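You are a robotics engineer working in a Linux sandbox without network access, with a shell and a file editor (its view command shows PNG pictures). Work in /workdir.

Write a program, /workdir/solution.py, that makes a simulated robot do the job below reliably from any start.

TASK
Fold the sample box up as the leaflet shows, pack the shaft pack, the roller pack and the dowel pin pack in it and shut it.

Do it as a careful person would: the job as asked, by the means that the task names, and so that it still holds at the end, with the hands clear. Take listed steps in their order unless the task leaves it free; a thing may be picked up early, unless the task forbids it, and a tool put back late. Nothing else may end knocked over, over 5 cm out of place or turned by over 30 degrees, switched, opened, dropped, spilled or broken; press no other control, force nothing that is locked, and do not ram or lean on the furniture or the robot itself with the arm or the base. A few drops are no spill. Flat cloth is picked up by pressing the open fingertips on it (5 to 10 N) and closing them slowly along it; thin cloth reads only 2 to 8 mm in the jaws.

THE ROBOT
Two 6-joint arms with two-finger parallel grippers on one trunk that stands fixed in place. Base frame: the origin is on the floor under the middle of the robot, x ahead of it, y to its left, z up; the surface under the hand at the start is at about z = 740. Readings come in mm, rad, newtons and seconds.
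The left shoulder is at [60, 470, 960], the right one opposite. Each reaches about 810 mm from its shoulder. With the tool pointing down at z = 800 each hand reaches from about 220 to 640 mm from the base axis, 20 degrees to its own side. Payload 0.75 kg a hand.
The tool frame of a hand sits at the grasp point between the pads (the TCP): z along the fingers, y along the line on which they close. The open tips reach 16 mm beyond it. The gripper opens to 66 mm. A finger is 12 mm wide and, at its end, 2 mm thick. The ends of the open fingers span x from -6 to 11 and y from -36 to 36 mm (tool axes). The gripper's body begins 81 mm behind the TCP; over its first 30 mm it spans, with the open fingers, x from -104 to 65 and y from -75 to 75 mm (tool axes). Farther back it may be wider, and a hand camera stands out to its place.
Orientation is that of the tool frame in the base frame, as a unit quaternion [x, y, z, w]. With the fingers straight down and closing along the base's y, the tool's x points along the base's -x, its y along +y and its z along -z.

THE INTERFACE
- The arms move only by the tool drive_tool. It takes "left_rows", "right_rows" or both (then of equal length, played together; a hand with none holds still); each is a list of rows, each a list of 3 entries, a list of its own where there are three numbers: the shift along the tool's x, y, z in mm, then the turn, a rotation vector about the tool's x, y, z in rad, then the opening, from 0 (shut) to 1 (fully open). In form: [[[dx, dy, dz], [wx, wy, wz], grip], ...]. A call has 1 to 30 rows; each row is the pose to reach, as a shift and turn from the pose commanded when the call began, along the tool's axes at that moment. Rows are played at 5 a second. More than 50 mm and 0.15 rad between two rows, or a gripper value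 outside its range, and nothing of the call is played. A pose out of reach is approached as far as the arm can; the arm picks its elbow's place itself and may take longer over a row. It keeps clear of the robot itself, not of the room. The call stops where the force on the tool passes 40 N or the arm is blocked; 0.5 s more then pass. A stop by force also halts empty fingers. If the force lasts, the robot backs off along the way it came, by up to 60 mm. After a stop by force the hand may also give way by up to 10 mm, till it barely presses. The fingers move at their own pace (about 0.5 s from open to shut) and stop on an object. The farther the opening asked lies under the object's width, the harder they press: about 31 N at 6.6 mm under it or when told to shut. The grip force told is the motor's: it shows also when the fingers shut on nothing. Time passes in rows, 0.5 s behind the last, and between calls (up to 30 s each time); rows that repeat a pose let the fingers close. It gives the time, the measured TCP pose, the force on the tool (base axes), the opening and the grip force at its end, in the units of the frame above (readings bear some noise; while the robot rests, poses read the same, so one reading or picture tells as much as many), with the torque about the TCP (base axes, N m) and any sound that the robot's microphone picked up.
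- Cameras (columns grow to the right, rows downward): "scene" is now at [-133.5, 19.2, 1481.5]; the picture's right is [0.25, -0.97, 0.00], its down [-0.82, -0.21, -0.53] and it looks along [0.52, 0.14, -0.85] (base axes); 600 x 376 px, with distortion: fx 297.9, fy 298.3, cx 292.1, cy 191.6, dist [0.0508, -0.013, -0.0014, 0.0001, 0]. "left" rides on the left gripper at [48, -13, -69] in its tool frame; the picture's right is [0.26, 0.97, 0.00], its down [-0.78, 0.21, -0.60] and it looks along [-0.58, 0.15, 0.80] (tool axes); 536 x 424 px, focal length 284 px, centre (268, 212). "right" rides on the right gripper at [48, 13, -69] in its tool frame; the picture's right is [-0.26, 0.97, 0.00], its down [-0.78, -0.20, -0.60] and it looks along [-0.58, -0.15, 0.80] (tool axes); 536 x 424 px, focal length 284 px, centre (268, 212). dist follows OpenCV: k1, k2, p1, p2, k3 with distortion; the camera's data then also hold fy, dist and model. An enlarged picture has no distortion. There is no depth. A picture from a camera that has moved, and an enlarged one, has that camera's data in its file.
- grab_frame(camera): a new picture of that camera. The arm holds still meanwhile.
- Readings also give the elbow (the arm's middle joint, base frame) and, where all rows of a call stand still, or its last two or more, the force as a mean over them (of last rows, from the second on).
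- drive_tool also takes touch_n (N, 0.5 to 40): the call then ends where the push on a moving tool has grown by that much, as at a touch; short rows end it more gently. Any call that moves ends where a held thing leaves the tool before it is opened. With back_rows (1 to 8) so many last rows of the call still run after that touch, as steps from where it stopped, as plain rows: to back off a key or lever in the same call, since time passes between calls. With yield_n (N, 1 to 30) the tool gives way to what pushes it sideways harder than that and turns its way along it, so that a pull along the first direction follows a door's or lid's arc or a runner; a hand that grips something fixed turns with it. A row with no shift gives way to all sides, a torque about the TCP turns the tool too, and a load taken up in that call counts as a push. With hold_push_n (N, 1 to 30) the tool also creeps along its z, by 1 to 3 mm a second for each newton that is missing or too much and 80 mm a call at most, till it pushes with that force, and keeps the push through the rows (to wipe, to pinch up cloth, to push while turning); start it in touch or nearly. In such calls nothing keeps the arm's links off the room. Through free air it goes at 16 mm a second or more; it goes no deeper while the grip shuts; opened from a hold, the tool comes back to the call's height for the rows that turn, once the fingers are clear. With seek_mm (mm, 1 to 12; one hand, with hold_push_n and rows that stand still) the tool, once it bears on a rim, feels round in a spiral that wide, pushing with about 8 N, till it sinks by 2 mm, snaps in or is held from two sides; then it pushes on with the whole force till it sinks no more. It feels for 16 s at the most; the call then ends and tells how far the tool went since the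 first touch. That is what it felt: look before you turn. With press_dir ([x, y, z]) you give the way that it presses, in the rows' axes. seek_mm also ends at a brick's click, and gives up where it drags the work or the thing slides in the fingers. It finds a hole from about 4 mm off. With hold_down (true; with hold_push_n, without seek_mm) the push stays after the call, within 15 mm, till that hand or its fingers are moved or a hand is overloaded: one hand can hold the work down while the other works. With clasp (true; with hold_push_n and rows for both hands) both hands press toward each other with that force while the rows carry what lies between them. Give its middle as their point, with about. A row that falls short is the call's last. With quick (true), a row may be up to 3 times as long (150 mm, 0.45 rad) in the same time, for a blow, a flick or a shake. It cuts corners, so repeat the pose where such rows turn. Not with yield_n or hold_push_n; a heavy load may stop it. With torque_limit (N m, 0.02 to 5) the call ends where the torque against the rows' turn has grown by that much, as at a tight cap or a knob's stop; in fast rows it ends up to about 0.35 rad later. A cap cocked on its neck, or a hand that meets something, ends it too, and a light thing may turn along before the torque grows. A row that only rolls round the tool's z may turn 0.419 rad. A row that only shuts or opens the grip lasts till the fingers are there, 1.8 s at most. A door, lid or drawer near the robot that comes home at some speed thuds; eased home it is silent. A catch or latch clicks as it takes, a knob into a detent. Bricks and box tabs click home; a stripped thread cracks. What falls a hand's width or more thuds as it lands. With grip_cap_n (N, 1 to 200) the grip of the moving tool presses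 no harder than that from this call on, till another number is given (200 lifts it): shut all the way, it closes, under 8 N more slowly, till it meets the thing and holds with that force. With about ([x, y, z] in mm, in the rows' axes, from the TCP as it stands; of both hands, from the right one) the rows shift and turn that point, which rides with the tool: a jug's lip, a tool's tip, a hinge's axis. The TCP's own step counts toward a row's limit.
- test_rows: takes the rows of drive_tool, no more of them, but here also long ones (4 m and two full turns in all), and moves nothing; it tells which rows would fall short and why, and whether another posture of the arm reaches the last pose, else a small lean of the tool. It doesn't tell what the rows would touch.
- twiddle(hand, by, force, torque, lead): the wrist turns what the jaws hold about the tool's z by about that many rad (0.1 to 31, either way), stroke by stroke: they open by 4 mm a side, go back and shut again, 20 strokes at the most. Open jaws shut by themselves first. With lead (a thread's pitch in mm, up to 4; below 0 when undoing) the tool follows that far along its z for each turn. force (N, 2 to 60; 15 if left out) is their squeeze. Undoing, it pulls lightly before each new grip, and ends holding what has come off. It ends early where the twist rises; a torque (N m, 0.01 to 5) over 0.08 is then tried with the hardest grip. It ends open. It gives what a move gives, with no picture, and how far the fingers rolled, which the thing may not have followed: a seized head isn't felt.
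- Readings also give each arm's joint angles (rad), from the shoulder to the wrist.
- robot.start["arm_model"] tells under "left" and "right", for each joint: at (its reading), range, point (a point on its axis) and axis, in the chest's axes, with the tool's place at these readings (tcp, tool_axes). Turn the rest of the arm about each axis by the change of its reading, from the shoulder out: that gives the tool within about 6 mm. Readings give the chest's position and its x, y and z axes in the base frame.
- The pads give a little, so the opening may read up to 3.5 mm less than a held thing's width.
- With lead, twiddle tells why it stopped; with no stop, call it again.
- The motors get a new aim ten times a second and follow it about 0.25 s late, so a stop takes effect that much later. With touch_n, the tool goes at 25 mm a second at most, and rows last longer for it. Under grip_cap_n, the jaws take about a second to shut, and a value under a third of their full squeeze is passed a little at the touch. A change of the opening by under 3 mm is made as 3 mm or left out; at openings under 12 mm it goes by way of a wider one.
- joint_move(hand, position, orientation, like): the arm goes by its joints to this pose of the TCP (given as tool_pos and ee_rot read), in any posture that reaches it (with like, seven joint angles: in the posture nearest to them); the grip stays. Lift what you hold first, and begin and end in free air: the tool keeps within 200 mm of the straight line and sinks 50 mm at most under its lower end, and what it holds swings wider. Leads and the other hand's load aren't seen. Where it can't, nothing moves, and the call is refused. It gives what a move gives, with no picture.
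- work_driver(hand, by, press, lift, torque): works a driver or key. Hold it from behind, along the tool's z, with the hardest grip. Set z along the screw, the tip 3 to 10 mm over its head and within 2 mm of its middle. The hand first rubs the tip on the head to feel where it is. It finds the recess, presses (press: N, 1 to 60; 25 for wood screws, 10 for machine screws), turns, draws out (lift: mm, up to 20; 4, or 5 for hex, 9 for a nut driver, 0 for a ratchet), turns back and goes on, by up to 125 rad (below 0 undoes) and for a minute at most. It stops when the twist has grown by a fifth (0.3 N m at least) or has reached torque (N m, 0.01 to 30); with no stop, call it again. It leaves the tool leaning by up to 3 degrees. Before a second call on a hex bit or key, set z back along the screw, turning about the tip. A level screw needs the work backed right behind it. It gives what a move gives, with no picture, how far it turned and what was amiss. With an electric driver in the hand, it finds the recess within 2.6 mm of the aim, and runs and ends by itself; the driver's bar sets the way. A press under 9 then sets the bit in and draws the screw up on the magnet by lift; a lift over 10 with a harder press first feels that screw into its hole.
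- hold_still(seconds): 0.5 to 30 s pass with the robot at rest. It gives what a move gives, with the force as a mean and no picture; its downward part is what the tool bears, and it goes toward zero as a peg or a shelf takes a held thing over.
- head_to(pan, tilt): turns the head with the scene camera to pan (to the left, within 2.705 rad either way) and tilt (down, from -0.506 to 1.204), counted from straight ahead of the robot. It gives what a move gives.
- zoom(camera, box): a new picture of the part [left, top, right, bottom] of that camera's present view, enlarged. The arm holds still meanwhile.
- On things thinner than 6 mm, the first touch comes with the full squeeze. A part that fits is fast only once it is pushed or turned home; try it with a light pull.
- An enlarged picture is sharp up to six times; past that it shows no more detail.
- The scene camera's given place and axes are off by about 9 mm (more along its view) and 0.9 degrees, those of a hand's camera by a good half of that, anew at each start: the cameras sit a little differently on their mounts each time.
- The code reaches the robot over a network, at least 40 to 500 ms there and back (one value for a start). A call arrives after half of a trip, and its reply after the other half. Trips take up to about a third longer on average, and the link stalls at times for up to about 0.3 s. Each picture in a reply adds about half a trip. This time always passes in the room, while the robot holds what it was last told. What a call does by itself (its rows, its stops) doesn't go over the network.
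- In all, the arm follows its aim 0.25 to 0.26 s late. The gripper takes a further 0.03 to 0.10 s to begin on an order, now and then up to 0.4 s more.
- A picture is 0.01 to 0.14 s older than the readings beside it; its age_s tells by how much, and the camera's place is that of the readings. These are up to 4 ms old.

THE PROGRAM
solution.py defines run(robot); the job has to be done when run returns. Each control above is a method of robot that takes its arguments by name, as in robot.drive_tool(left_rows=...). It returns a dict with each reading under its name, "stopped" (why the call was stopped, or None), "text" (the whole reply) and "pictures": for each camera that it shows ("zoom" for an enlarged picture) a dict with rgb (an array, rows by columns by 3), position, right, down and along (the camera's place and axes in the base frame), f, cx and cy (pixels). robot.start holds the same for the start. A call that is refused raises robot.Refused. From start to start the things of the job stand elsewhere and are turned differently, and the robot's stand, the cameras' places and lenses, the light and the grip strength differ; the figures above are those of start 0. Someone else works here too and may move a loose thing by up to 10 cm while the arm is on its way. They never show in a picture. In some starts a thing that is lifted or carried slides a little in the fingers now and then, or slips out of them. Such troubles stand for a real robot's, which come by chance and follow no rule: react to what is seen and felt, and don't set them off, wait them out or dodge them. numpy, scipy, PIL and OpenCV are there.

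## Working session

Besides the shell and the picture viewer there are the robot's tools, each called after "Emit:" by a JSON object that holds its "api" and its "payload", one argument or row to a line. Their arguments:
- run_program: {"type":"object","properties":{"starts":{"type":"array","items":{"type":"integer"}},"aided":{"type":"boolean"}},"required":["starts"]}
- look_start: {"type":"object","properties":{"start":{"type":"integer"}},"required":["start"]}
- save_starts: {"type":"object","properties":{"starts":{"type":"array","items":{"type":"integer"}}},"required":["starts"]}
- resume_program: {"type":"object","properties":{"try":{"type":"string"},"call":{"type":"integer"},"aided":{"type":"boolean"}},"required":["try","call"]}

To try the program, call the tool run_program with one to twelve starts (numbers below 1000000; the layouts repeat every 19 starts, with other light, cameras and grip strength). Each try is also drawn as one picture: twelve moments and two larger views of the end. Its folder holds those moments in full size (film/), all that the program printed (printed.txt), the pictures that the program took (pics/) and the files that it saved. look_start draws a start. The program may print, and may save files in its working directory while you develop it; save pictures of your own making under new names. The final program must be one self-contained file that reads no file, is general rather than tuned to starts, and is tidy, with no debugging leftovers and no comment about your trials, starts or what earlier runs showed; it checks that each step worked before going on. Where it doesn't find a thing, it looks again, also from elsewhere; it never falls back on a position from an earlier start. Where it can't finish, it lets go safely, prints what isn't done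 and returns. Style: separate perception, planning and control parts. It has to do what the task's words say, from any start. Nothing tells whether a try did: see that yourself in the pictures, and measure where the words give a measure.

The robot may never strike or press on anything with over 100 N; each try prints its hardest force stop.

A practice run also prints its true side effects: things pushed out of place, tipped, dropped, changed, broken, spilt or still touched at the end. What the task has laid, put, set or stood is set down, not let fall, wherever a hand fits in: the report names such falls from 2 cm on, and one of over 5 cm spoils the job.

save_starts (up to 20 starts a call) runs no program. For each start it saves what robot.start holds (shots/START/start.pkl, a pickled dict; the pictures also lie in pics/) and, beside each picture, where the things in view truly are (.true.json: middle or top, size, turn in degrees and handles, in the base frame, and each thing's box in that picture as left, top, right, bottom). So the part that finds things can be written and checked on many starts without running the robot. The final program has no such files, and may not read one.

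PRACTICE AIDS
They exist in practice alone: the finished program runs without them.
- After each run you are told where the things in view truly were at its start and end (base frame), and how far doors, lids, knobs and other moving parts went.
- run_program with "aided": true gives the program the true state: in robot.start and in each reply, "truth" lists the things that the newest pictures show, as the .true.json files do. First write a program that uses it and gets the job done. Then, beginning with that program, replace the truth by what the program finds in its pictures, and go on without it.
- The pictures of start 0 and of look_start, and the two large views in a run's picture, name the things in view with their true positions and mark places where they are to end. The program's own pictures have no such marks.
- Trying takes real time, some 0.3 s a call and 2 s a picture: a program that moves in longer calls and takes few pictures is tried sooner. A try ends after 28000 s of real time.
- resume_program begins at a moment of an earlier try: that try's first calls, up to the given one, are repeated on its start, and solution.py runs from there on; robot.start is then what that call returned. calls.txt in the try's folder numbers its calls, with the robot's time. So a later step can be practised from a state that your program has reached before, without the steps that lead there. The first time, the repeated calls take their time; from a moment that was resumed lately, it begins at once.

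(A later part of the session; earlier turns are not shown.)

```bash
cd /workdir && cat src/eyes.py src/plan.py src/dev.py
```

```text
class Eyes:
    """Takes pictures and brings the world up to date with them."""

    PACK_AREAS = (cuboid(200, 640, -400, 130, TABLE, TABLE), cuboid(200, 700, -600, -130, TABLE, TABLE), cuboid(200, 700, -150, 350, TABLE, TABLE))

    def __init__(self, robot, world, control):
        self.robot, self.world, self.control, self.scene = robot, world, control, None

    def picture(self, name, box=None):
        """A new picture, with the parts that the robot itself hides marked."""
        reply = self.robot.zoom(camera=name, box=box) if box else self.robot.grab_frame(camera=name)
        cam = Camera(reply["pictures"]["zoom" if box else name])
        if name in HANDS:
            cam.hand, cam.q = name, self.control.arms[name].q.copy()
        to_camera = inv(self.world.camera(cam))
        for hand, arm in self.control.arms.items():
            tool = to_camera @ self.control.tool(hand)
            grow = cam.f[0] * (0.035 if hand == name else 0.012)
            for side in (1, -1):
                cam.block(apply(tool, finger_corners(side, arm.width)), grow)
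            if hand != name:
                for body in HAND_BODY:
                    cam.block(apply(tool, body), grow)
                elbow, wrist = forward(hand, arm.q)[1][2:4]
                for link in ((SHOULDER[hand], elbow), (elbow, wrist)):
                    cam.block(apply(to_camera, np.vstack([end + cuboid(-32, 32, -32, 32, -32, 32) for end in link])), grow)
        if name == "scene":
            cam.block(apply(to_camera, TRUNK_PLATE), 3)
        return cam

    def overview(self):
        self.scene = self.picture("scene")
        return TopView(self.scene, self.world.camera(self.scene))

    def close_up(self, points):
        """An enlarged scene picture that takes in these points."""
        px, size = self.scene.project(points, self.world.camera(self.scene)), self.scene.size
        half = size / 2 * np.clip(((px.max(0) - px.min(0) + 16) / size).max(), 0.2, 1.0)
        middle = np.clip((px.max(0) + px.min(0)) / 2, half, size - half)
        return self.picture("scene", [int(c) for c in (*(middle - half), *(middle + half))])

    def box_picture(self, name):
        if name in HANDS:
            return self.picture(name)
        frames = fold(self.world.angles())
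        return self.close_up(np.vstack([apply(self.world.box() @ frames[n], p.corners) for n, p in PANELS.items()]))

    def see_box(self, name, **doubts):
        """Fits the box in a new picture. doubts gives, for creases that may stand anywhere, the angles to try first."""
        W, cam = self.world, self.box_picture(name)
        before = W.x.copy(), W.P.copy()
        for crease, candidates in doubts.items():
            W.expect(**{crease: (W.likeliest(cam, crease, candidates), 5)})
        if W.see_box(cam):
            return True
        W.x, W.P = before
        return False

    def find_box(self, spread=40):
        """Looks for the box all over the table, turned by up to spread degrees from where it was thought to be."""
        W, known = self.world, self.world.box()
        near = known[:2, 3] if known[0, 3] > 0 else np.array([400.0, 0.0])
        found, score = self.overview().find_box(W.angles(), near, yaw_of(known) + np.arange(-spread, spread, 2.5))
        if score < 0.3:
            return False
        mm, angle = gap(found, known)
        if mm > 12 or angle > 0.09:
            W.place(found, 14, 3)
        return self.see_box("scene")

    def see_room(self):
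        view = self.overview()
        self.world.leaflet, self.world.table_end = view.find_leaflet(), view.find_table_end()

    def note_pack(self, cam, name):
        """Looks for a pack in a picture. Walls of the box that stand before its last known place may hide part of it."""
        W, blocked = self.world, cam.blocked.copy()
        T, known = W.camera(cam), W.packs.get(name)
        for panel, frame in fold(W.angles()).items():
            frame = W.box() @ frame
            if known and abs(frame[2, 2]) < 0.7 and apply(inv(frame), [T[:3, 3], known.pose[:3, 3]])[:, 2].prod() < 0:
                cam.block(apply(inv(T) @ frame, PANELS[panel].corners), 2)
        pack = find_pack(cam, T, name, W.floor)
        cam.blocked = blocked
        if pack and pack.seen > 0.25:
            W.packs[name] = pack
            return pack
        return None

    def see_packs(self, names):
        """Looks for packs with the scene camera; gives those that it didn't find."""
        for area in self.PACK_AREAS:
            if names:
                cam = self.close_up(area)
                names = [name for name in names if not self.note_pack(cam, name)]
        return names


WORK = (388.0, 55.0, 5.0)


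def view_pose(target, R, height):
    """Tool pose with these axes whose camera looks at the target from this height above it."""
    look = R @ np.array([-0.58, 0, 0.8])
    return tool_at(target - look * height / -look[2], R, (48, 0, -69))


def pressing(point, R):
    """Tool pose whose fingertips stand on a point with their lowest corners."""
    return tool_at(np.add(point, UP * (6 * abs(R[2, 0]) + abs(R[2, 1]))), R)


def raised(T, mm):
    return shift(0, 0, mm) @ T


def backed(T, mm):
    return T @ shift(0, 0, -mm)


def crease_frame(panel, along):
    """Frame on a crease of the flat blank, this far from its middle: x toward the free edge, z up."""
    p = PANELS[panel]
    out = np.cross(UP, p.axis)
    out = out * np.sign(out[:2] @ (p.outline.mean(0) - p.crease[:2]))
    return pose(np.column_stack([out, np.cross(UP, out), UP]), p.crease + np.abs(np.cross(UP, out)) * along)


def reach_of(panel):
    """Distance from a panel's crease to its free edge."""
    return float(apply(inv(crease_frame(panel, 0)), np.pad(PANELS[panel].outline, ((0, 0), (0, 1))))[:, 0].max())


def spoke(degrees):
    """Direction of a panel folded by this angle, in its crease frame."""
    return np.array([math.cos(math.radians(degrees)), 0.0, math.sin(math.radians(degrees))])


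class Fork:
    """The open hand astride a crease: the inner finger toward the base, the outer one toward the free edge."""

    def __init__(self, frame, R):
        self.frame, self.R = frame, frame[:3, :3].T @ R
        self.side = np.sign(self.R[0, 1])

    def finger(self, which, width=OPEN):
        """Tool point of the inner (-1) or the outer (1) fingertip."""
        return np.array([6 * np.sign(round(-self.R[2, 0], 2)), which * self.side * width / 2, TIP])

    def pose(self, which, point, tilt=0.0, width=OPEN):
        """Tool pose with that fingertip at a point of the crease frame, turned about the crease by tilt."""
        return self.frame @ tool_at(point, rot(-Y_AXIS * math.radians(tilt)) @ self.R, self.finger(which, width))

    def tilt(self, T):
        """How far the line from the inner to the outer fingertip rises (degrees)."""
        return math.degrees(math.asin(self.side * self.frame[:3, 2] @ T[:3, 1]))

    def direction(self, vector):
        return self.frame[:3, :3] @ vector


def under(length, angle):
    """The point of a panel's outer face at this distance from its crease."""
    return length * spoke(angle) - CARD / 2 * spoke(angle + 90)


def lift_path(fork, length, anchor, first, last, press):
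    """Turns the hand about the inner fingertip while the outer one, squeezing, carries the free edge up."""
    path, angles = [], np.arange(-5, 130, 0.25)
    spans = np.array([under(length, a) for a in angles]) - anchor * (1, 0, 1)
    for tilt in np.linspace(first, last, 6)[1:]:
        width = spans[np.argmin(np.abs(spans @ spoke(tilt + 90) + 2))] @ spoke(tilt)
        path.append(Step(fork.pose(-1, anchor + UP * 2 * spoke(tilt)[2], tilt, width), width - 8, -press * UP, fork.finger(-1, width)))
    return path


def push_point(length, angle, depth=12.0):
    """Where an upright fingertip has to be for a panel to lean on it at this angle."""
    if angle >= 90:
        return under(length - depth, angle)
    edge = under(length, angle)
    height = max(edge[2] - depth, 3.0)
    return np.array([edge[0] - 0.1 * (edge[2] - height), 0, height])


def push_over_path(fork, length, start, end, force):
    """The outer finger follows the free edge round the crease, and a little inside it."""
    path = []
    for a in np.linspace(start, end, int((end - start) / 9) + 2):
        push = force * (spoke(a + 90) if a > 90 else -X_AXIS)
        path.append(Step(fork.pose(1, push_point(length, a)), force=fork.direction(push), at=fork.finger(1)))
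    return path


EAR_TURN = ((43, 36, 66), (24, 45, 66), (2, 47, 66), (-16, 45, 66), (-32, 36, 66), (-43, 22, 66), (-48, 6, 66), (-48, -6, 66))
EAR_SWEEP = ((-8, 56, 30), (-22, 38, 36), (-32, 20, 46), (-38, 2, 52), (-39, -14, 52), (-37, -25, 48))


def ear_path(fork, way, hinge, finger, stations):
    """One fingertip goes round an ear's hinge by stations (outward, beyond the hinge, opening)."""
    points = [hinge + (x, way * (78.5 + y), 0) for x, y, _ in stations]
    pushes = [np.zeros(3)] + [unit(b - a) for a, b in zip(points, points[1:])]
    return [Step(fork.pose(finger, p, 0, w), w, fork.direction(f), fork.finger(finger, w)) for p, f, (_, _, w) in zip(points, pushes, stations)]


def on_inner_wall(front, top, inner, distance):
    """A point on the inner wall's outer face for these three crease angles, in the front crease's frame."""
    return WALL * spoke(front) + 7 * spoke(front + top) + under(distance, front + top + inner)


def pushing(fork, finger, stations, force):
    """A path through stations (point, tilt, opening) on which that fingertip pushes ahead."""
    points = [s[0] for s in stations]
    pushes = [np.zeros(3)] + [force * unit(b - a) for a, b in zip(points, points[1:])]
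    return [Step(fork.pose(finger, p, t, w), w, fork.direction(f), fork.finger(finger, w)) for (p, t, w), f in zip(stations, pushes)]


def curl_path(fork):
    """The lower finger wedges under the inner wall's edge and takes the front wall part of the way up."""
    points = [np.array([118.0, 0, 0.5]), np.array([96.0, 0, 1.0])] + [under(85, a) for a in (12, 28, 42, 56, 64)]
    return pushing(fork, 1, [(p, -35, OPEN) for p in points], 0.8)


def knee_path(fork, front):
    """Folds the inner wall back onto the front wall. The shut fingers' overhanging face keeps the front wall down."""
    stations = []
    for angles, tilt in (((front, 0, 10), -8), ((front * 0.7, 6, 30), -4), ((front * 0.3, 10, 55), 0), ((0, 12, 85), 0), ((0, 12, 115), 0),
                         ((0, 12, 145), 0), ((0, 24, 157), 0)):
        face = max(sum(angles), 115 + tilt)
        stations.append((on_inner_wall(*angles, 50.5) - 16 * spoke(face) + 2 * spoke(face - 90), tilt, 3.0))
    return pushing(fork, -1, [(stations[0][0] + 12 * X_AXIS, -8, 3.0)] + stations, 1.0)


def roll_path(fork):
    """The outer finger wedges the front wall up and holds it there while the inner one rolls the inner wall down."""
    stations = [(np.array([72.0, 0, 0.5]), -42, OPEN), (np.array([50.0, 0, 1.5]), -42, OPEN)]
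    stations += [(under(r, a), tilt, OPEN) for a, r, tilt in ((22, 47, -44), (45, 48, -48), (65, 49, -48), (80, 47, -45), (88, 43, -42))]
    for top, inner, tilt in ((10, 85, -36), (25, 95, -27), (38, 102, -17), (52, 108, -8), (60, 110, -3)):
        point = on_inner_wall(89, top, inner, 39)
        width = (CARD / 2 - point[0]) / spoke(tilt)[0]
        stations.append((point + width * spoke(tilt), tilt, width))
    return pushing(fork, 1, stations, 0.8)


def back_path(fork):
    """The lower finger wedges under the flap and carries the lid up till the back wall stands."""
    points = [np.array([262.0, 0, 0.5]), np.array([236.0, 0, 1.0])] + [under(r, a) for r, a in ((218, 5), (203, 14), (195, 26))]
    points += [under(192, a) for a in np.linspace(38, 90, 5)]
    return pushing(fork, 1, [(p, -42, OPEN) for p in points], 0.5)


LID = 153.0
BEHIND, BEFORE = 1, -1


class Section:
    """The hand working in an upright plane along the box's v axis, one finger above the other."""

    def __init__(self, box, u, end):
        self.box, self.u, self.end = box, u, end

    def pose(self, which, point, tilt, width):
        """Tool pose with the upper (1) or lower (-1) fingertip at (v, z), leaning in from its end of the box by tilt."""
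        R = rot(-X_AXIS * self.end * math.radians(tilt)) @ aim(0, 0)
        return self.box @ tool_at((self.u, *point), R, self.finger(which, width))

    def finger(self, which, width):
        return np.array([0.0, -which * self.end * width / 2, TIP])

    def step(self, which, point, tilt, width, force=(0, 0)):
        return Step(self.pose(which, point, tilt, width), width, self.box[:3, :3] @ (0, *force), self.finger(which, width))


def on_lid(ajar, along, below):
    """(v, z) of a point of the lid, with the back wall upright and the lid this many degrees open."""
    c, s = math.cos(math.radians(ajar)), math.sin(math.radians(ajar))
    return np.array([HALF_V - along * c - below * s, WALL + CARD / 2 + along * s - below * c])


def swing_path(section):
    """The shut fingers lift the lid by its far end, then slide down it and spread till the lower one holds the back wall."""
    def behind(radius, angle):
        return under(radius, angle)[::2] + (HALF_V, CARD / 2)

    path = [section.step(1, (HALF_V + 235, 22), 52, 0), section.step(1, (HALF_V + 192, 22), 52, 0)]
    path += [section.step(1, behind(r, a), tilt, 0) for r, a, tilt in ((188, 18, 54), (186, 34, 58), (184, 50, 62), (178, 65, 66), (160, 78, 70), (130, 85, 72))]
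    return path + [section.step(-1, (HALF_V + 14, 48), 72, 55), section.step(-1, (HALF_V + 1.5, 42), 72, OPEN, (-3, 0))]


def lean_path(section, force):
    """The hand turns about the fingertip on the back wall, so that the upper one leans the lid over."""
    return [section.step(-1, (HALF_V + 1.5, 42), tilt, OPEN, (-force, 0)) for tilt in (64, 56, 49, 43)]


TUCK = ((34, -82, 122), (29, -81, 111), (28, -70, 103), (27, -60, 97), (27, -53, 94), (20, -55, 77), (14, -58, 63), (9, -61, 62))


def lid_touch(ajar):
    return on_lid(ajar, LID - 40, -CARD / 2)


def tuck_path(section):
    """The upper fingertip brings the lid down while the lower one keeps the flap bent well inside the front wall."""
    path = []
    for k, (ajar, *lower) in enumerate(TUCK):
        span = lid_touch(ajar) - lower
        path.append(section.step(-1, lower, math.degrees(math.atan2(span[1], span[0])), min(np.linalg.norm(span), OPEN), (float(k > 2), 0)))
    return path
import pickle, time, builtins, base64, zlib, traceback
_f=open('log.txt','w')
def print(*a,**k): builtins.print(*a,**k,file=_f,flush=True)
np.set_printoptions(suppress=True,linewidth=200,precision=2)
TN={'left side':'sideL','right side':'sideR','left front ear':'earFL','right front ear':'earFR','left back ear':'earBL','right back ear':'earBR','front wall':'front','wall top':'top','inner wall':'inner','back wall':'back','lid':'lid','lid flap':'flap','left lid wing':'wingL','right lid wing':'wingR'}
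class Spy:
    def __init__(s,robot): s.r=robot; s.n=0; s.start=robot.start; s.Refused=robot.Refused; s.truth={}; s.note(robot.start)
    def note(s,r):
        if r.get('truth') and r.get('pictures'):
            s.fresh={t['name'].replace('sample box ',''):t for t in r['truth']}; s.truth.update(s.fresh)
    def __getattr__(s,name):
        def f(**kw):
            try: r=getattr(s.r,name)(**kw)
            finally: s.n+=1
            s.note(r)
            ex=[(k,v) for k,v in r.items() if not k.startswith(('left_','right_','text','truth','chest','head','pictures','stopped','clock','left joints','right joints','stops so far','taken'))]
            if r.get('stopped'): ex.append(r['stopped'])
            if ex and name not in('zoom','test_rows'): print('   EXTRA',s.n,ex)
            return r
        return f
    def tell(s):
        t=getattr(s,'fresh',{}); b=t.get('sample box',{})
        return f"{b.get('centre')} {b.get('yaw')} {b.get('tilt')} "+' '.join(f"{TN.get(k,k)}={v['now']:.0f}" for k,v in t.items() if 'now' in v and abs(v['now'])>0.5)
def felt(C,h):
    a=C.arms[h]; qc=joints_near(h,a.command,a.q)
    tau=(qc+lag(a.q,a.way)-a.q)*STIFFNESS; w=1/np.array([0.12,1.5,1.0,0.4,0.4,0.1])
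    return np.linalg.lstsq(levers(h,a.q,a.step.at)*w[:,None],tau*w,rcond=None)[0]
def show(C,tag,*hands):
    for h in hands or HANDS:
        a=C.arms[h];T=C.tool(h);Bi=inv(C.world.box());R=Bi[:3,:3]
        w=np.degrees(rotvec(T[:3,:3]@C.goal(h)[:3,:3].T))
        print(f"#{C.robot.n} {tag} {h[0]} t={C.reply['clock']} tip={np.round(apply(Bi@T,[0,0,TIP]),1)} d={np.round(R@C.miss(h),1)} f={np.round(R@felt(C,h),1)} w={a.width} g={C.reply[h+'_grasp_force']}")
LAGS=[]
def _logged(fn,kind):
    def g(self,*a,**k):
        fn(self,*a,**k)
        for h in ([a[0]] if kind=='jump' else a[0]):
            m=self.arms[h]; LAGS.append((self.robot.n,kind,h,joints_near(h,m.command,m.q),m.q,m.way,m.wanted,m.step.force,m.force,m.trim,self.reply[h+'_ft_force'],self.reply[h+'_ft_torque']))
    return g
Control.jump=_logged(Control.jump,'jump'); Control.play=_logged(Control.play,'play')
def draw_fit(cam,T,angles,name=None,up=1):
    im=cv2.resize(cam.rgb,None,fx=up,fy=up,interpolation=cv2.INTER_CUBIC).copy()
    fr=fold(angles); idx,flat=visible_rim(cam,T,fr)
    for p in rim_pixels(cam,T,fr,idx,flat): cv2.circle(im,tuple(np.round((p+0.5)*up-0.5).astype(int).tolist()),1,(0,255,0),-1)
    cs,_=cv2.findContours(cv2.resize(cam.blocked,None,fx=up,fy=up),cv2.RETR_LIST,cv2.CHAIN_APPROX_SIMPLE); cv2.drawContours(im,cs,-1,(255,0,0),1)
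    if name: cv2.imwrite(name,im[:,:,::-1])
    return im
def tile(ims,name,cols=3,scale=1):
    h=max(i.shape[0] for i in ims);w=max(i.shape[1] for i in ims)
    ims=[np.pad(i,((0,h-i.shape[0]),(0,w-i.shape[1]),(0,0))) for i in ims]
    while len(ims)%cols: ims.append(0*ims[0])
    W=np.vstack([np.hstack(ims[i:i+cols]) for i in range(0,len(ims),cols)])
    cv2.imwrite(name,cv2.resize(W,None,fx=scale,fy=scale,interpolation=cv2.INTER_AREA)[:,:,::-1])
def _plain(o):
    if isinstance(o,Step): return ('Step',vars(o))
    return o
def checkpoint(J,name):
    C=J.control
    st=dict(n=C.robot.n,name=name,world=dict(vars(J.world)),arms={h:{k:_plain(v) for k,v in vars(a).items()} for h,a in C.arms.items()},memo=J.memo)
    pickle.dump(st,open(f'ck_{name}.pkl','wb')); pickle.dump(LAGS,open('lags.pkl','wb')); print(f'== checkpoint {name} call {C.robot.n} t={C.reply.get("clock")}')
def restore(J,blob):
    st=pickle.loads(zlib.decompress(base64.b64decode(blob))); C=J.control
    vars(J.world).update(st['world']); C.robot.n=st['n']; J.memo=st['memo']
    for h,d in st['arms'].items():
        d['step']=Step(**d['step'][1]); vars(C.arms[h]).update(d)
    return st['name']
def run_stages(robot,stages):
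    J=Job(Spy(robot)); done=restore(J,RESUME) if RESUME else None
    try:
        for f in stages:
            if done:
                if f.__name__==done: done=None
                continue
            f(J); checkpoint(J,f.__name__)
    except Exception:
        print(traceback.format_exc()); show(J.control,'fail'); pickle.dump(LAGS,open('lags.pkl','wb'))
def afresh(J):
    C,W=J.control,J.world
    C.take(J.robot.start)
    for h in HANDS: C.restart(h,round(C.arms[h].width))
    J.eyes.picture('scene'); t=J.robot.truth; b=t['sample box']
    W.place(pose(rot(UP*math.radians(b['yaw'])),b['centre']),4,1); W.expect(**{TN[k]:(v['now'],2) for k,v in t.items() if 'now' in v and k in TN})
```

```bash
cd /workdir && cat src/job.py bak/exp.py
```

```text
class Job:
    def __init__(self, robot):
        self.robot, self.world, self.memo = robot, World(), {}
        self.control = Control(robot, self.world)
        self.eyes = Eyes(robot, self.world, self.control)

    def at(self, u, v, z):
        return apply(self.world.box(), (u, v, z))

    def axes(self, azimuth, tilt=0.0, roll=0.0):
        return aim(azimuth + self.world.yaw(), tilt, roll)

    def moved(self, mm, degrees):
        self.world.place(self.world.box(), mm, degrees)

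    def press(self, force, width=OPEN, **places):
        """Sets the open fingertips of each hand on the card at its pose and presses."""
        C = self.control
        for hand, T in places.items():
            C.jump(hand, raised(T, 85))
        C.play({h: [Step(raised(T, 15), width)] for h, T in places.items()})
        C.play({h: [T, Step(force=-force * UP, at=(0, 0, TIP))] for h, T in places.items()}, step=6, hold=1)
        show(C, 'press', *places)

    def lift_off(self, *hands, mm=85):
        C = self.control
        C.play({h: [Step(force=np.zeros(3)), raised(C.goal(h), 10), raised(C.goal(h), mm)] for h in hands})

    def drag(self, goal, force, *hands):
        """Slides the box under the pressing hands to a new pose."""
        C, start = self.control, self.world.box()
        grips = {h: inv(start) @ C.goal(h) for h in hands}
        felt = {h: apply(inv(start) @ C.tool(h), (0, 0, TIP)) for h in hands}
        paths = {}
        for h in hands:
            poses = [blend(start, goal, t) @ grips[h] for t in np.linspace(0, 1, 5)]
            paths[h] = [Step(b, force=force * (0.25 * unit(b[:3, 3] - a[:3, 3] + 1e-6) - UP)) for a, b in zip(poses, poses[1:])]
        C.play(paths, step=10, spin=0.04, hold=1)
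        show(C, 'dragged', *hands)
        for h in hands:
            C.settle(h, within=3, tries=2, level=True)
        C.play({h: [Step(pose(C.goal(h)[:3, :3], np.append(C.tool(h)[:2, 3], C.goal(h)[2, 3])), force=-force * UP)] for h in hands})
        show(C, 'drag end', *hands)
        self.world.place(goal, 8, 3)

    def fork(self, panel, along, R):
        parent = self.world.frame(PANELS[panel].parent)
        return Fork(parent @ crease_frame(panel, along), R)

    def lift_edge(self, hand, panel, along, R, squeeze=7, press=22):
        """Prises a flat panel's edge off the table: one fingertip stands by the crease, the other squeezes the edge and rises."""
        C, fork, length = self.control, self.fork(panel, along, R), reach_of(panel)
        anchor = np.array([max(length + 3.5 - OPEN, -15), 0, CARD / 2])

        def anchored():
            return np.append(apply(inv(fork.frame) @ C.tool(hand), fork.finger(-1, C.arms[hand].width))[:2], CARD / 2)

        T = fork.pose(-1, anchor, -1)
        C.jump(hand, raised(T, 70))
        C.go(hand, Step(raised(T, 12), OPEN))
        C.settle(hand, 1.0, level=True)
        C.go(hand, T, Step(force=-press * UP, at=fork.finger(-1)), step=5, hold=1)
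        anchor = anchored()
        width = min(length - anchor[0], OPEN)
        C.go(hand, Step(fork.pose(-1, anchor, -1, width), width - 8), hold=3, grip_cap_n=squeeze)
        anchor = anchored()
        print('  lift', panel, anchor, C.arms[hand].width)
        C.go(hand, fork.pose(-1, anchor, -2.9, C.arms[hand].width))
        C.go(hand, *lift_path(fork, length, anchor, -2.9, 36, press), spin=0.14)
        print('  lifted', C.arms[hand].width)
        T = C.goal(hand)
        C.go(hand, Step(width=min(C.arms[hand].width + 4, OPEN), force=np.zeros(3)), raised(T, 3), Step(width=OPEN), backed(T, 25),
             raised(backed(T, 25), 40), grip_cap_n=200)
        self.moved(3, 2)
        self.world.expect(**{panel: (10, 9)})

    def push_over(self, hand, panel, along, R, peak, force=1.2):
        """Bends a lifted panel far past upright, since the card springs about half the way back."""
        C, fork, length = self.control, self.fork(panel, along, R), reach_of(panel)
        start = self.world.angles()[panel]
        T = fork.pose(1, push_point(length, start) + 6 * X_AXIS)
        C.jump(hand, raised(T, 85))
        C.go(hand, Step(raised(T, 20), OPEN), T, step=20)
        C.settle(hand, 1.5)
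        show(C, 'push start', hand)
        C.go(hand, *push_over_path(fork, length, start, peak, force), step=8, hold=1)
        C.settle(hand, 2.0, tries=2)
        show(C, 'pushed', hand); self.peek()
        if peak > 165:
            C.go(hand, Step(force=-6 * UP), hold=1)
            show(C, 'flattened', hand); self.peek()
        rest = 0.69 * peak - 19
        back = [Step(fork.pose(1, push_point(length, a)), force=np.zeros(3)) for a in np.linspace(peak, max(rest, 85), 5)[1:]]
        C.go(hand, *back, raised(back[-1].pose, 60), step=15)
        self.moved(2, 1)
        self.world.expect(**{panel: (rest, 4)})
        self.world.expect(**{ear: (-25, 10) for ear in CREASES if PANELS[ear].parent == panel})

    def fold_ear(self, hand, ear, width=16.5):
        """Sweeps an ear round, then pinches it against its side wall so that it stays folded."""
        C, side = self.control, PANELS[ear].parent
        fork = self.fork(side, 0, self.axes(90 * SIDE[hand], 26))
        way = np.sign(fork.frame[:3, 1] @ self.world.box()[:3, 1]) * (1 if "B" in ear else -1)
        path = ear_path(fork, way, np.array([2.0, 0, 8]), 1, EAR_TURN)
        C.jump(hand, raised(path[0].pose, 95))
        C.go(hand, Step(raised(path[0].pose, 60), OPEN), path[0], step=25)
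        C.go(hand, *path[1:], step=8)
        back = [Step(s.pose, force=np.zeros(3)) for s in path[-2:2:-1]]
        path = ear_path(fork, way, 51 * spoke(self.world.angles()[side]) - 20 * UP, -1, EAR_SWEEP)
        C.go(hand, *back, raised(back[-1].pose, 70), Step(raised(path[0].pose, 45), path[0].width), path[0], step=25)
        C.go(hand, *path[1:], step=8)
        C.settle(hand, 2.0, tries=2)
        anchor = np.append(4.0, apply(inv(fork.frame) @ path[-1].pose, (0, 0, TIP))[1:])
        pinch = [Step(fork.pose(1, anchor, 0, w), w, np.zeros(3)) for w in np.linspace(OPEN, width, 7)]
        C.go(hand, *pinch[3:], hold=1)
        show(C, 'pinched', hand); self.peek()
        C.go(hand, *pinch[::-1], raised(pinch[0].pose, 65), step=15)
        self.moved(2, 1)
        self.world.expect(**{ear: (86, 8), side: (self.world.angles()[side], 3)})

    def curl_front(self, hand):
        C, fork = self.control, self.fork("front", 0, self.axes(0))
        path = curl_path(fork)
        C.jump(hand, raised(path[0].pose, 80))
        C.go(hand, Step(raised(path[0].pose, 15), OPEN), path[0], step=20)
        C.settle(hand, 1.0)
        C.go(hand, *path[1:], step=8); show(C, 'curl', hand); self.peek()
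        C.go(hand, *[Step(s.pose, force=np.zeros(3)) for s in path[-2:-4:-1]], shift(fork.direction(65 * X_AXIS)) @ path[-3].pose, step=15)
        self.peek()

    def fold_knee(self, hand):
        C, fork = self.control, self.fork("front", 0, self.axes(0))
        path = knee_path(fork, 27)
        C.go(hand, Step(shift(fork.direction(15 * X_AXIS)) @ path[0].pose, path[0].width), path[0], step=20)
        for part in (path[1:3], path[3:5], path[5:]):
            C.go(hand, *part, step=8); show(C, 'knee', hand); self.peek()
        C.go(hand, Step(force=-7 * UP), hold=1); show(C, 'knee', hand); self.peek()
        C.go(hand, *[Step(s.pose, force=np.zeros(3)) for s in path[-2:-5:-1]], shift(fork.direction(50 * X_AXIS)) @ path[-4].pose, step=15)
        self.peek()

    def roll_front(self, hand):
        C, fork = self.control, self.fork("front", 25, self.axes(0))
        path = roll_path(fork)
        C.go(hand, Step(shift(fork.direction((50, 0, 25))) @ path[0].pose, 3), Step(shift(fork.direction((50, 0, 25))) @ path[0].pose, OPEN), path[0])
        C.settle(hand, 1.0)
        for part in (path[1:7], path[7:]):
            C.go(hand, *part, step=8, spin=0.06); show(C, 'roll', hand); self.peek()
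        C.go(hand, *[Step(fork.pose(1, (0.5, 0, z), 0, w), w, np.zeros(3)) for w, z in ((14, 20), (10, 17), (6, 14), (4, 12))], hold=2)
        show(C, 'squeezed', hand); self.peek()
        C.go(hand, Step(width=7.5), hold=2)
        show(C, 'eased', hand); self.peek()

    def seat_front(self, holder, presser):
        C = self.control
        self.lift_off(presser, mm=65)
        wall = apply(inv(self.world.box()) @ C.tool(holder), (0, 0, TIP))
        R = self.world.box()[:3, :3] @ rot(-Y_AXIS * math.radians(28)) @ aim(-90, 6)
        T, away = (pressing(self.at(-72, wall[1] + v, z), R) for v, z in ((1.5, 59), (90, 80)))
        show(C, 'free', holder); self.peek()
        C.go(presser, Step(away, 0), raised(T, 8))
        C.settle(presser, 1.0, level=True)
        C.go(presser, T, Step(raised(T, -3), force=-12 * UP), step=4, hold=1)
        show(C, 'press'); self.peek()
        C.go(presser, Step(force=-24 * UP), hold=1)
        show(C, 'press'); self.peek()
        C.go(holder, Step(width=24), hold=1)
        show(C, 'opened'); self.peek()
        C.go(presser, Step(force=np.zeros(3)), raised(T, 10), away)
        self.peek()
        self.inspect(presser, 0, 40)
        C.go(holder, raised(C.goal(holder), 90))
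        self.peek()

    def grip_box(self):
        """The right hand takes the box by its front wall."""
        C, T = self.control, tool_at(self.at(0, -78, 28), self.axes(0))
        C.jump("right", raised(T, 70))
        C.go("right", Step(raised(T, 40), 40), T, step=20)
        C.go("right", Step(width=5), hold=2)
        self.moved(2, 1)

    def carry_box(self, goal):
        """Slides the gripped box to a new pose."""
        C, start = self.control, self.world.box()
        grip, felt = inv(start) @ C.goal("right"), inv(start) @ C.tool("right")
        C.go("right", *[blend(start, goal, t) @ grip for t in np.linspace(0, 1, 5)[1:]], step=15, spin=0.06, hold=1)
        C.settle("right", 2.0, level=True)
        show(C, 'carried', "right")
        self.world.place(C.tool("right") @ inv(felt), 4, 2)

    def release_box(self):
        self.control.go("right", Step(width=40), Step(), raised(self.control.goal("right"), 75))

    def raise_back(self, hand):
        C, fork = self.control, self.fork("back", 0, self.axes(0))
        path = back_path(fork)
        C.jump(hand, raised(path[0].pose, 80))
        C.go(hand, Step(raised(path[0].pose, 15), OPEN), path[0], step=20)
        C.settle(hand, 1.0)
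        for part in (path[1:4], path[4:7], path[7:]):
            C.go(hand, *part, step=12); show(C, 'back', hand); self.peek()
        back = [Step(s.pose, force=np.zeros(3)) for s in path[-2:2:-1]]
        C.go(hand, *back, shift(fork.direction(75 * X_AXIS)) @ back[-1].pose, step=20)
        C.go(hand, raised(C.goal(hand), 130))
        self.peek()

    def inspect(self, hand, u, v, height=180, tilt=10):
        """Stands back toward the hand's own end of the box and looks at a place on it."""
        C = self.control
        low = TABLE + 105 - apply(C.goal(hand), (0, 0, TIP))[2]
        if low > 5:
            C.go(hand, raised(C.goal(hand), low), step=45)
        C.jump(hand, view_pose(self.at(u, v, 0), self.axes(90 * SIDE[hand], tilt), height))
        return self.eyes.look(hand)

    def peek(self):
        self.eyes.picture('scene'); print('   peek', self.robot.tell())

    def take_pack(self, hand, T, width):
        C = self.control
        C.jump(hand, raised(T, 90))
        C.go(hand, Step(raised(T, 35), OPEN))
        C.settle(hand, 1.5, level=True)
        C.go(hand, T, step=15)
        C.go(hand, Step(width=0), hold=5, grip_cap_n=20)
        show(C, 'gripped', hand)
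        C.go(hand, raised(T, 15), raised(T, 100), step=10, hold=2)
        show(C, 'lifted', hand); print(C.arms[hand].force)

    def put_pack(self, hand, T, width):
        C = self.control
        C.jump(hand, raised(T, 95))
        C.go(hand, raised(T, 66))
        C.settle(hand, 1.0, level=True)
        C.go(hand, raised(T, 10), step=20)
        C.settle(hand, 1.0, level=True)
        C.go(hand, raised(T, -1), step=6, hold=1)
        show(C, 'set', hand)
        C.go(hand, Step(width=width + 8), Step(), Step(), raised(T, 100), grip_cap_n=200)

    def hold_front(self, hand):
        C, T = self.control, pressing(self.at(0, -78, 57), self.axes(90, 38))
        C.jump(hand, raised(T, 60))
        C.go(hand, Step(raised(T, 10), 0))
        C.settle(hand, 1.0, level=True)
        C.go(hand, T, Step(force=-18 * UP, at=(0, 0, TIP)), step=4, hold=1)
        show(C, 'holding', hand)

    def swing_lid(self, hand):
        C, section = self.control, Section(self.world.box(), 0, BEHIND)
        path = swing_path(section)
        C.jump(hand, raised(shift(section.box[:3, 1] * 15) @ path[0].pose, 130))
        C.go(hand, Step(raised(shift(section.box[:3, 1] * 15) @ path[0].pose, 40), 0), path[0], step=25)
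        self.peek()
        for part in (path[1:4], path[4:7], path[7:9], path[9:]):
            C.go(hand, *part, step=14); show(C, 'swing', hand); self.peek()
        for s in lean_path(section, 3):
            C.go(hand, s, spin=0.06); show(C, 'lean', hand); self.peek()
        C.go(hand, lean_path(section, 1)[-1]); show(C, 'eased', hand); self.peek()

    def tuck_flap(self, hand):
        C, section = self.control, Section(self.world.box(), 0, BEFORE)
        path = tuck_path(section)
        C.jump(hand, raised(path[0].pose, 55))
        C.go(hand, Step(raised(path[0].pose, 20), OPEN), path[0])
        C.settle(hand, 1.0)
        for s in path[1:]:
            C.go(hand, s, step=6, spin=0.06); show(C, 'tuck'); self.peek()
        C.go(hand, section.step(1, lid_touch(9), 12, 52), section.step(1, lid_touch(9), 10, OPEN), hold=1); show(C, 'open', hand); self.peek()
        C.go(hand, section.step(1, lid_touch(5), 12, OPEN), step=4, hold=1); show(C, 'down', hand); self.peek()
        if C.miss(hand)[2] > 8:
            return False
        C.go(hand, section.step(1, lid_touch(0), 14, OPEN, (0, -2)), step=4, hold=1); show(C, 'down', hand); self.peek()
        C.go(hand, Step(force=-8 * UP), hold=1); show(C, 'down', hand); self.peek()
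def calib(J):
    W,C,E,robot=J.world,J.control,J.eyes,J.robot
    b=robot.truth['sample box']; W.place(pose(rot(UP*math.radians(b['yaw'])),b['centre']),5,1)
    C.jump('right',tool_at([330,-300,950],aim(30,0)))
    for az,tilt,roll,u,v in ((-30,0,0,40,0),(-30,-15,-70,40,100),(-60,25,90,0,0),(20,10,20,100,130),(-110,20,0,30,-60),(-30,-20,30,40,40)):
        T=view_pose(J.at(u,v,0),aim(az,tilt,roll),210)
        if margin('left',T)<0.05 or T[0,3]<260: print('skip',az,T[:3,3]);continue
        C.jump('left',T); E.look('left')
    C.jump('left',tool_at([330,330,950],aim(-30,0)))
    for az,tilt,roll,u,v in ((50,0,0,110,-90),(90,10,30,30,-100),(60,25,-90,90,-100),(110,20,0,30,0),(70,30,-30,110,30),(70,0,0,40,-60)):
        T=view_pose(J.at(u,v,0),aim(az,tilt,roll),200)
        if margin('right',T)<0.05 or T[0,3]<260: print('skip',az,T[:3,3]);continue
        C.jump('right',T); E.look('right')
    C.jump('right',tool_at([360,-250,950],aim(70,20)))
def drag(J):
    W,C,E=J.world,J.control,J.eyes
    goal=on_table(335,40,3)
    J.press(5,left=pressing(J.at(0,190,CARD),J.axes(-90)),right=pressing(J.at(0,-160,CARD),J.axes(90,30)))
    J.drag(goal,5,'left','right')
    J.lift_off('left','right',mm=100);E.look('left');E.look('right')
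    C.jump('left',view_pose(J.at(0,0,0),J.axes(-90,0),220));E.look('left')
def tries(J,hand,panel,view,*a,enough=13):
    for cap in (7,7,9,5):
        J.lift_edge(hand,panel,*a,squeeze=cap);J.inspect(hand,*view)
        if J.world.angles()[panel]>enough or 'DRY' in globals(): break
def inner(J):
    W,C,E=J.world,J.control,J.eyes
    C.jump('left',tool_at([330,330,900],aim(-60,0)))
    tries(J,'right','inner',(0,-120),0,J.axes(0),enough=6)
def holdR(J): J.press(18,right=pressing(J.at(0,-60,CARD),J.axes(90,40)));J.moved(2,0.5)
def side(J,p,s):
    W,C,E=J.world,J.control,J.eyes
    tries(J,'left',p,(90*s,20),35,J.axes(-90))
    holdR(J);E.look('left')
    J.push_over('left',p,55,J.axes(-90,18),142);J.inspect('left',90*s,20)
def sideR(J): side(J,'sideR',1)
def drag2(J):
    W,C,E=J.world,J.control,J.eyes
    J.press(5,left=pressing(J.at(0,190,CARD),J.axes(-90)))
    J.drag(on_table(415,40,0),5,'left','right')
    J.lift_off('left','right',mm=100);J.inspect('right',0,-120);J.inspect('left',0,20)
def sideL(J): side(J,'sideL',-1)
def more(J):
    for p,s in (('sideL',-1),('sideR',1)):
        J.push_over('left',p,55,J.axes(-90,18),156);J.inspect('left',90*s,20)
def earsB(J):
    for e,s in (('earBL',-1),('earBR',1)):
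        J.fold_ear('left',e);J.inspect('left',60*s,40)
def holdL(J):
    J.lift_off('right');J.inspect('right',0,-120)
    J.press(18,2,left=pressing(J.at(0,52,CARD),J.axes(-90,38)));J.moved(2,0.5);J.eyes.look('right')
def earsF(J):
    for e,s in (('earFL',-1),('earFR',1)):
        J.fold_ear('right',e);J.inspect('right',60*s,-90)
def need(J,name,least): assert 'DRY' in globals() or J.robot.truth[name]['now']>least
def curl(J): J.curl_front('right');need(J,'front wall',15)
def knee(J): J.fold_knee('right');need(J,'inner wall',25)
def roll(J): J.roll_front('right')
def seat(J): J.seat_front('right','left')
def carry(J):
    J.world.expect(front=(90,0.5),top=(79,1),inner=(100,1),earFL=(89,0.05),earFR=(89,0.05),sideL=(88,2),sideR=(88,2),earBR=(86,3),earBL=(88,3))
    J.grip_box();J.carry_box(on_table(400,-40,0))
    J.inspect('left',0,200)
def flap(J): tries(J,'left','flap',(0,260),0,J.axes(0))
def back(J):
    J.raise_back('left')
    J.world.expect(back=(30,12),lid=(0,4),flap=(20,8));J.inspect('left',0,200,260)
def holdB(J):
    C=J.control
    J.release_box()
    T=pressing(J.at(0,-77,57),J.axes(90,0))
    C.jump('right',raised(T,60));C.go('right',Step(raised(T,10),0));C.settle('right',1,level=True)
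    for f in (12,22,32):
        C.go('right',T,Step(force=-f*UP),step=4,hold=1);show(C,'top','right');J.peek()
    J.lift_off('right',mm=50)
    J.press(15,2,right=pressing(J.at(0,102,CARD),J.axes(90,39)));J.moved(2,0.5);J.world.expect(back=(0,0.05),lid=(0,0.05));J.eyes.look('left')
def wingL(J):
    tries(J,'left','wingL',(-90,150,180,0),235,J.axes(-90,6))
    J.push_over('left','wingL',230,J.axes(-90,12),172);J.inspect('left',-60,150,180,0)
def wingR(J):
    tries(J,'left','wingR',(90,150,180,0),235,J.axes(-90,6))
    J.push_over('left','wingR',230,J.axes(-90,12),172);J.inspect('left',60,150,180,0)
def flap2(J):
    J.push_over('left','flap',0,J.axes(0),122);J.inspect('left',0,200,180,0)
    J.lift_off('right');J.peek()
PLACES={'shaft pack':(0,46,0),'roller pack':(-35,-14,90),'dowel pin pack':(30,-14,90)}
def pack(J):
    C,W=J.control,J.world
    C.go('left',raised(C.goal('left'),60));C.jump('left',tool_at([330,400,980],aim(-30,0)))
    W.expect(back=(22,6),lid=(0,1));J.grip_box();J.carry_box(on_table(375,-70,0));J.release_box()
    J.inspect('right',0,0,200)
    for n,(u,v,az) in PLACES.items():
        t=J.robot.truth[n];c=np.array(t['centre'])+(-3,-3,0);size=t['size'];d=c-SHOULDER['right'];a=math.degrees(math.atan2(d[1],d[0]))
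        yaw=a+(t['yaw']-a+90)%180-90;c[2]=TABLE+0.4*size[2]
        J.take_pack('right',tool_at(c,aim(yaw,0)),size[1])
        J.put_pack('right',tool_at(J.at(u,v,CARD+0.4*size[2]),J.axes(az)),size[1]);J.peek();print(J.robot.truth[n])
    J.eyes.look('right')
def swing(J):
    J.hold_front('right');J.swing_lid('left');J.world.expect(back=(89,2),lid=(55,5))
def tuck(J):
    C=J.control
    J.lift_off('right',mm=12);C.go('right',backed(C.goal('right'),60),Step(raised(backed(C.goal('right'),60),90),OPEN));J.peek()
    C.go('left',lean_path(Section(J.world.box(),0,BEHIND),2)[-1]);J.tuck_flap('right');J.world.expect(lid=(90,2),flap=(90,2))
    C.go('left',Step(force=np.zeros(3)),backed(C.goal('left'),60),raised(backed(C.goal('left'),60),80));J.peek()
    J.lift_off('right');J.peek();J.robot.hold_still(seconds=10);J.peek()
def run(robot): run_stages(robot,[calib,drag,inner,sideR,drag2,sideL,more,earsB,holdL,earsF,curl,knee,roll,seat,carry,flap,back,holdB,wingL,wingR,flap2,pack,swing,tuck])
```

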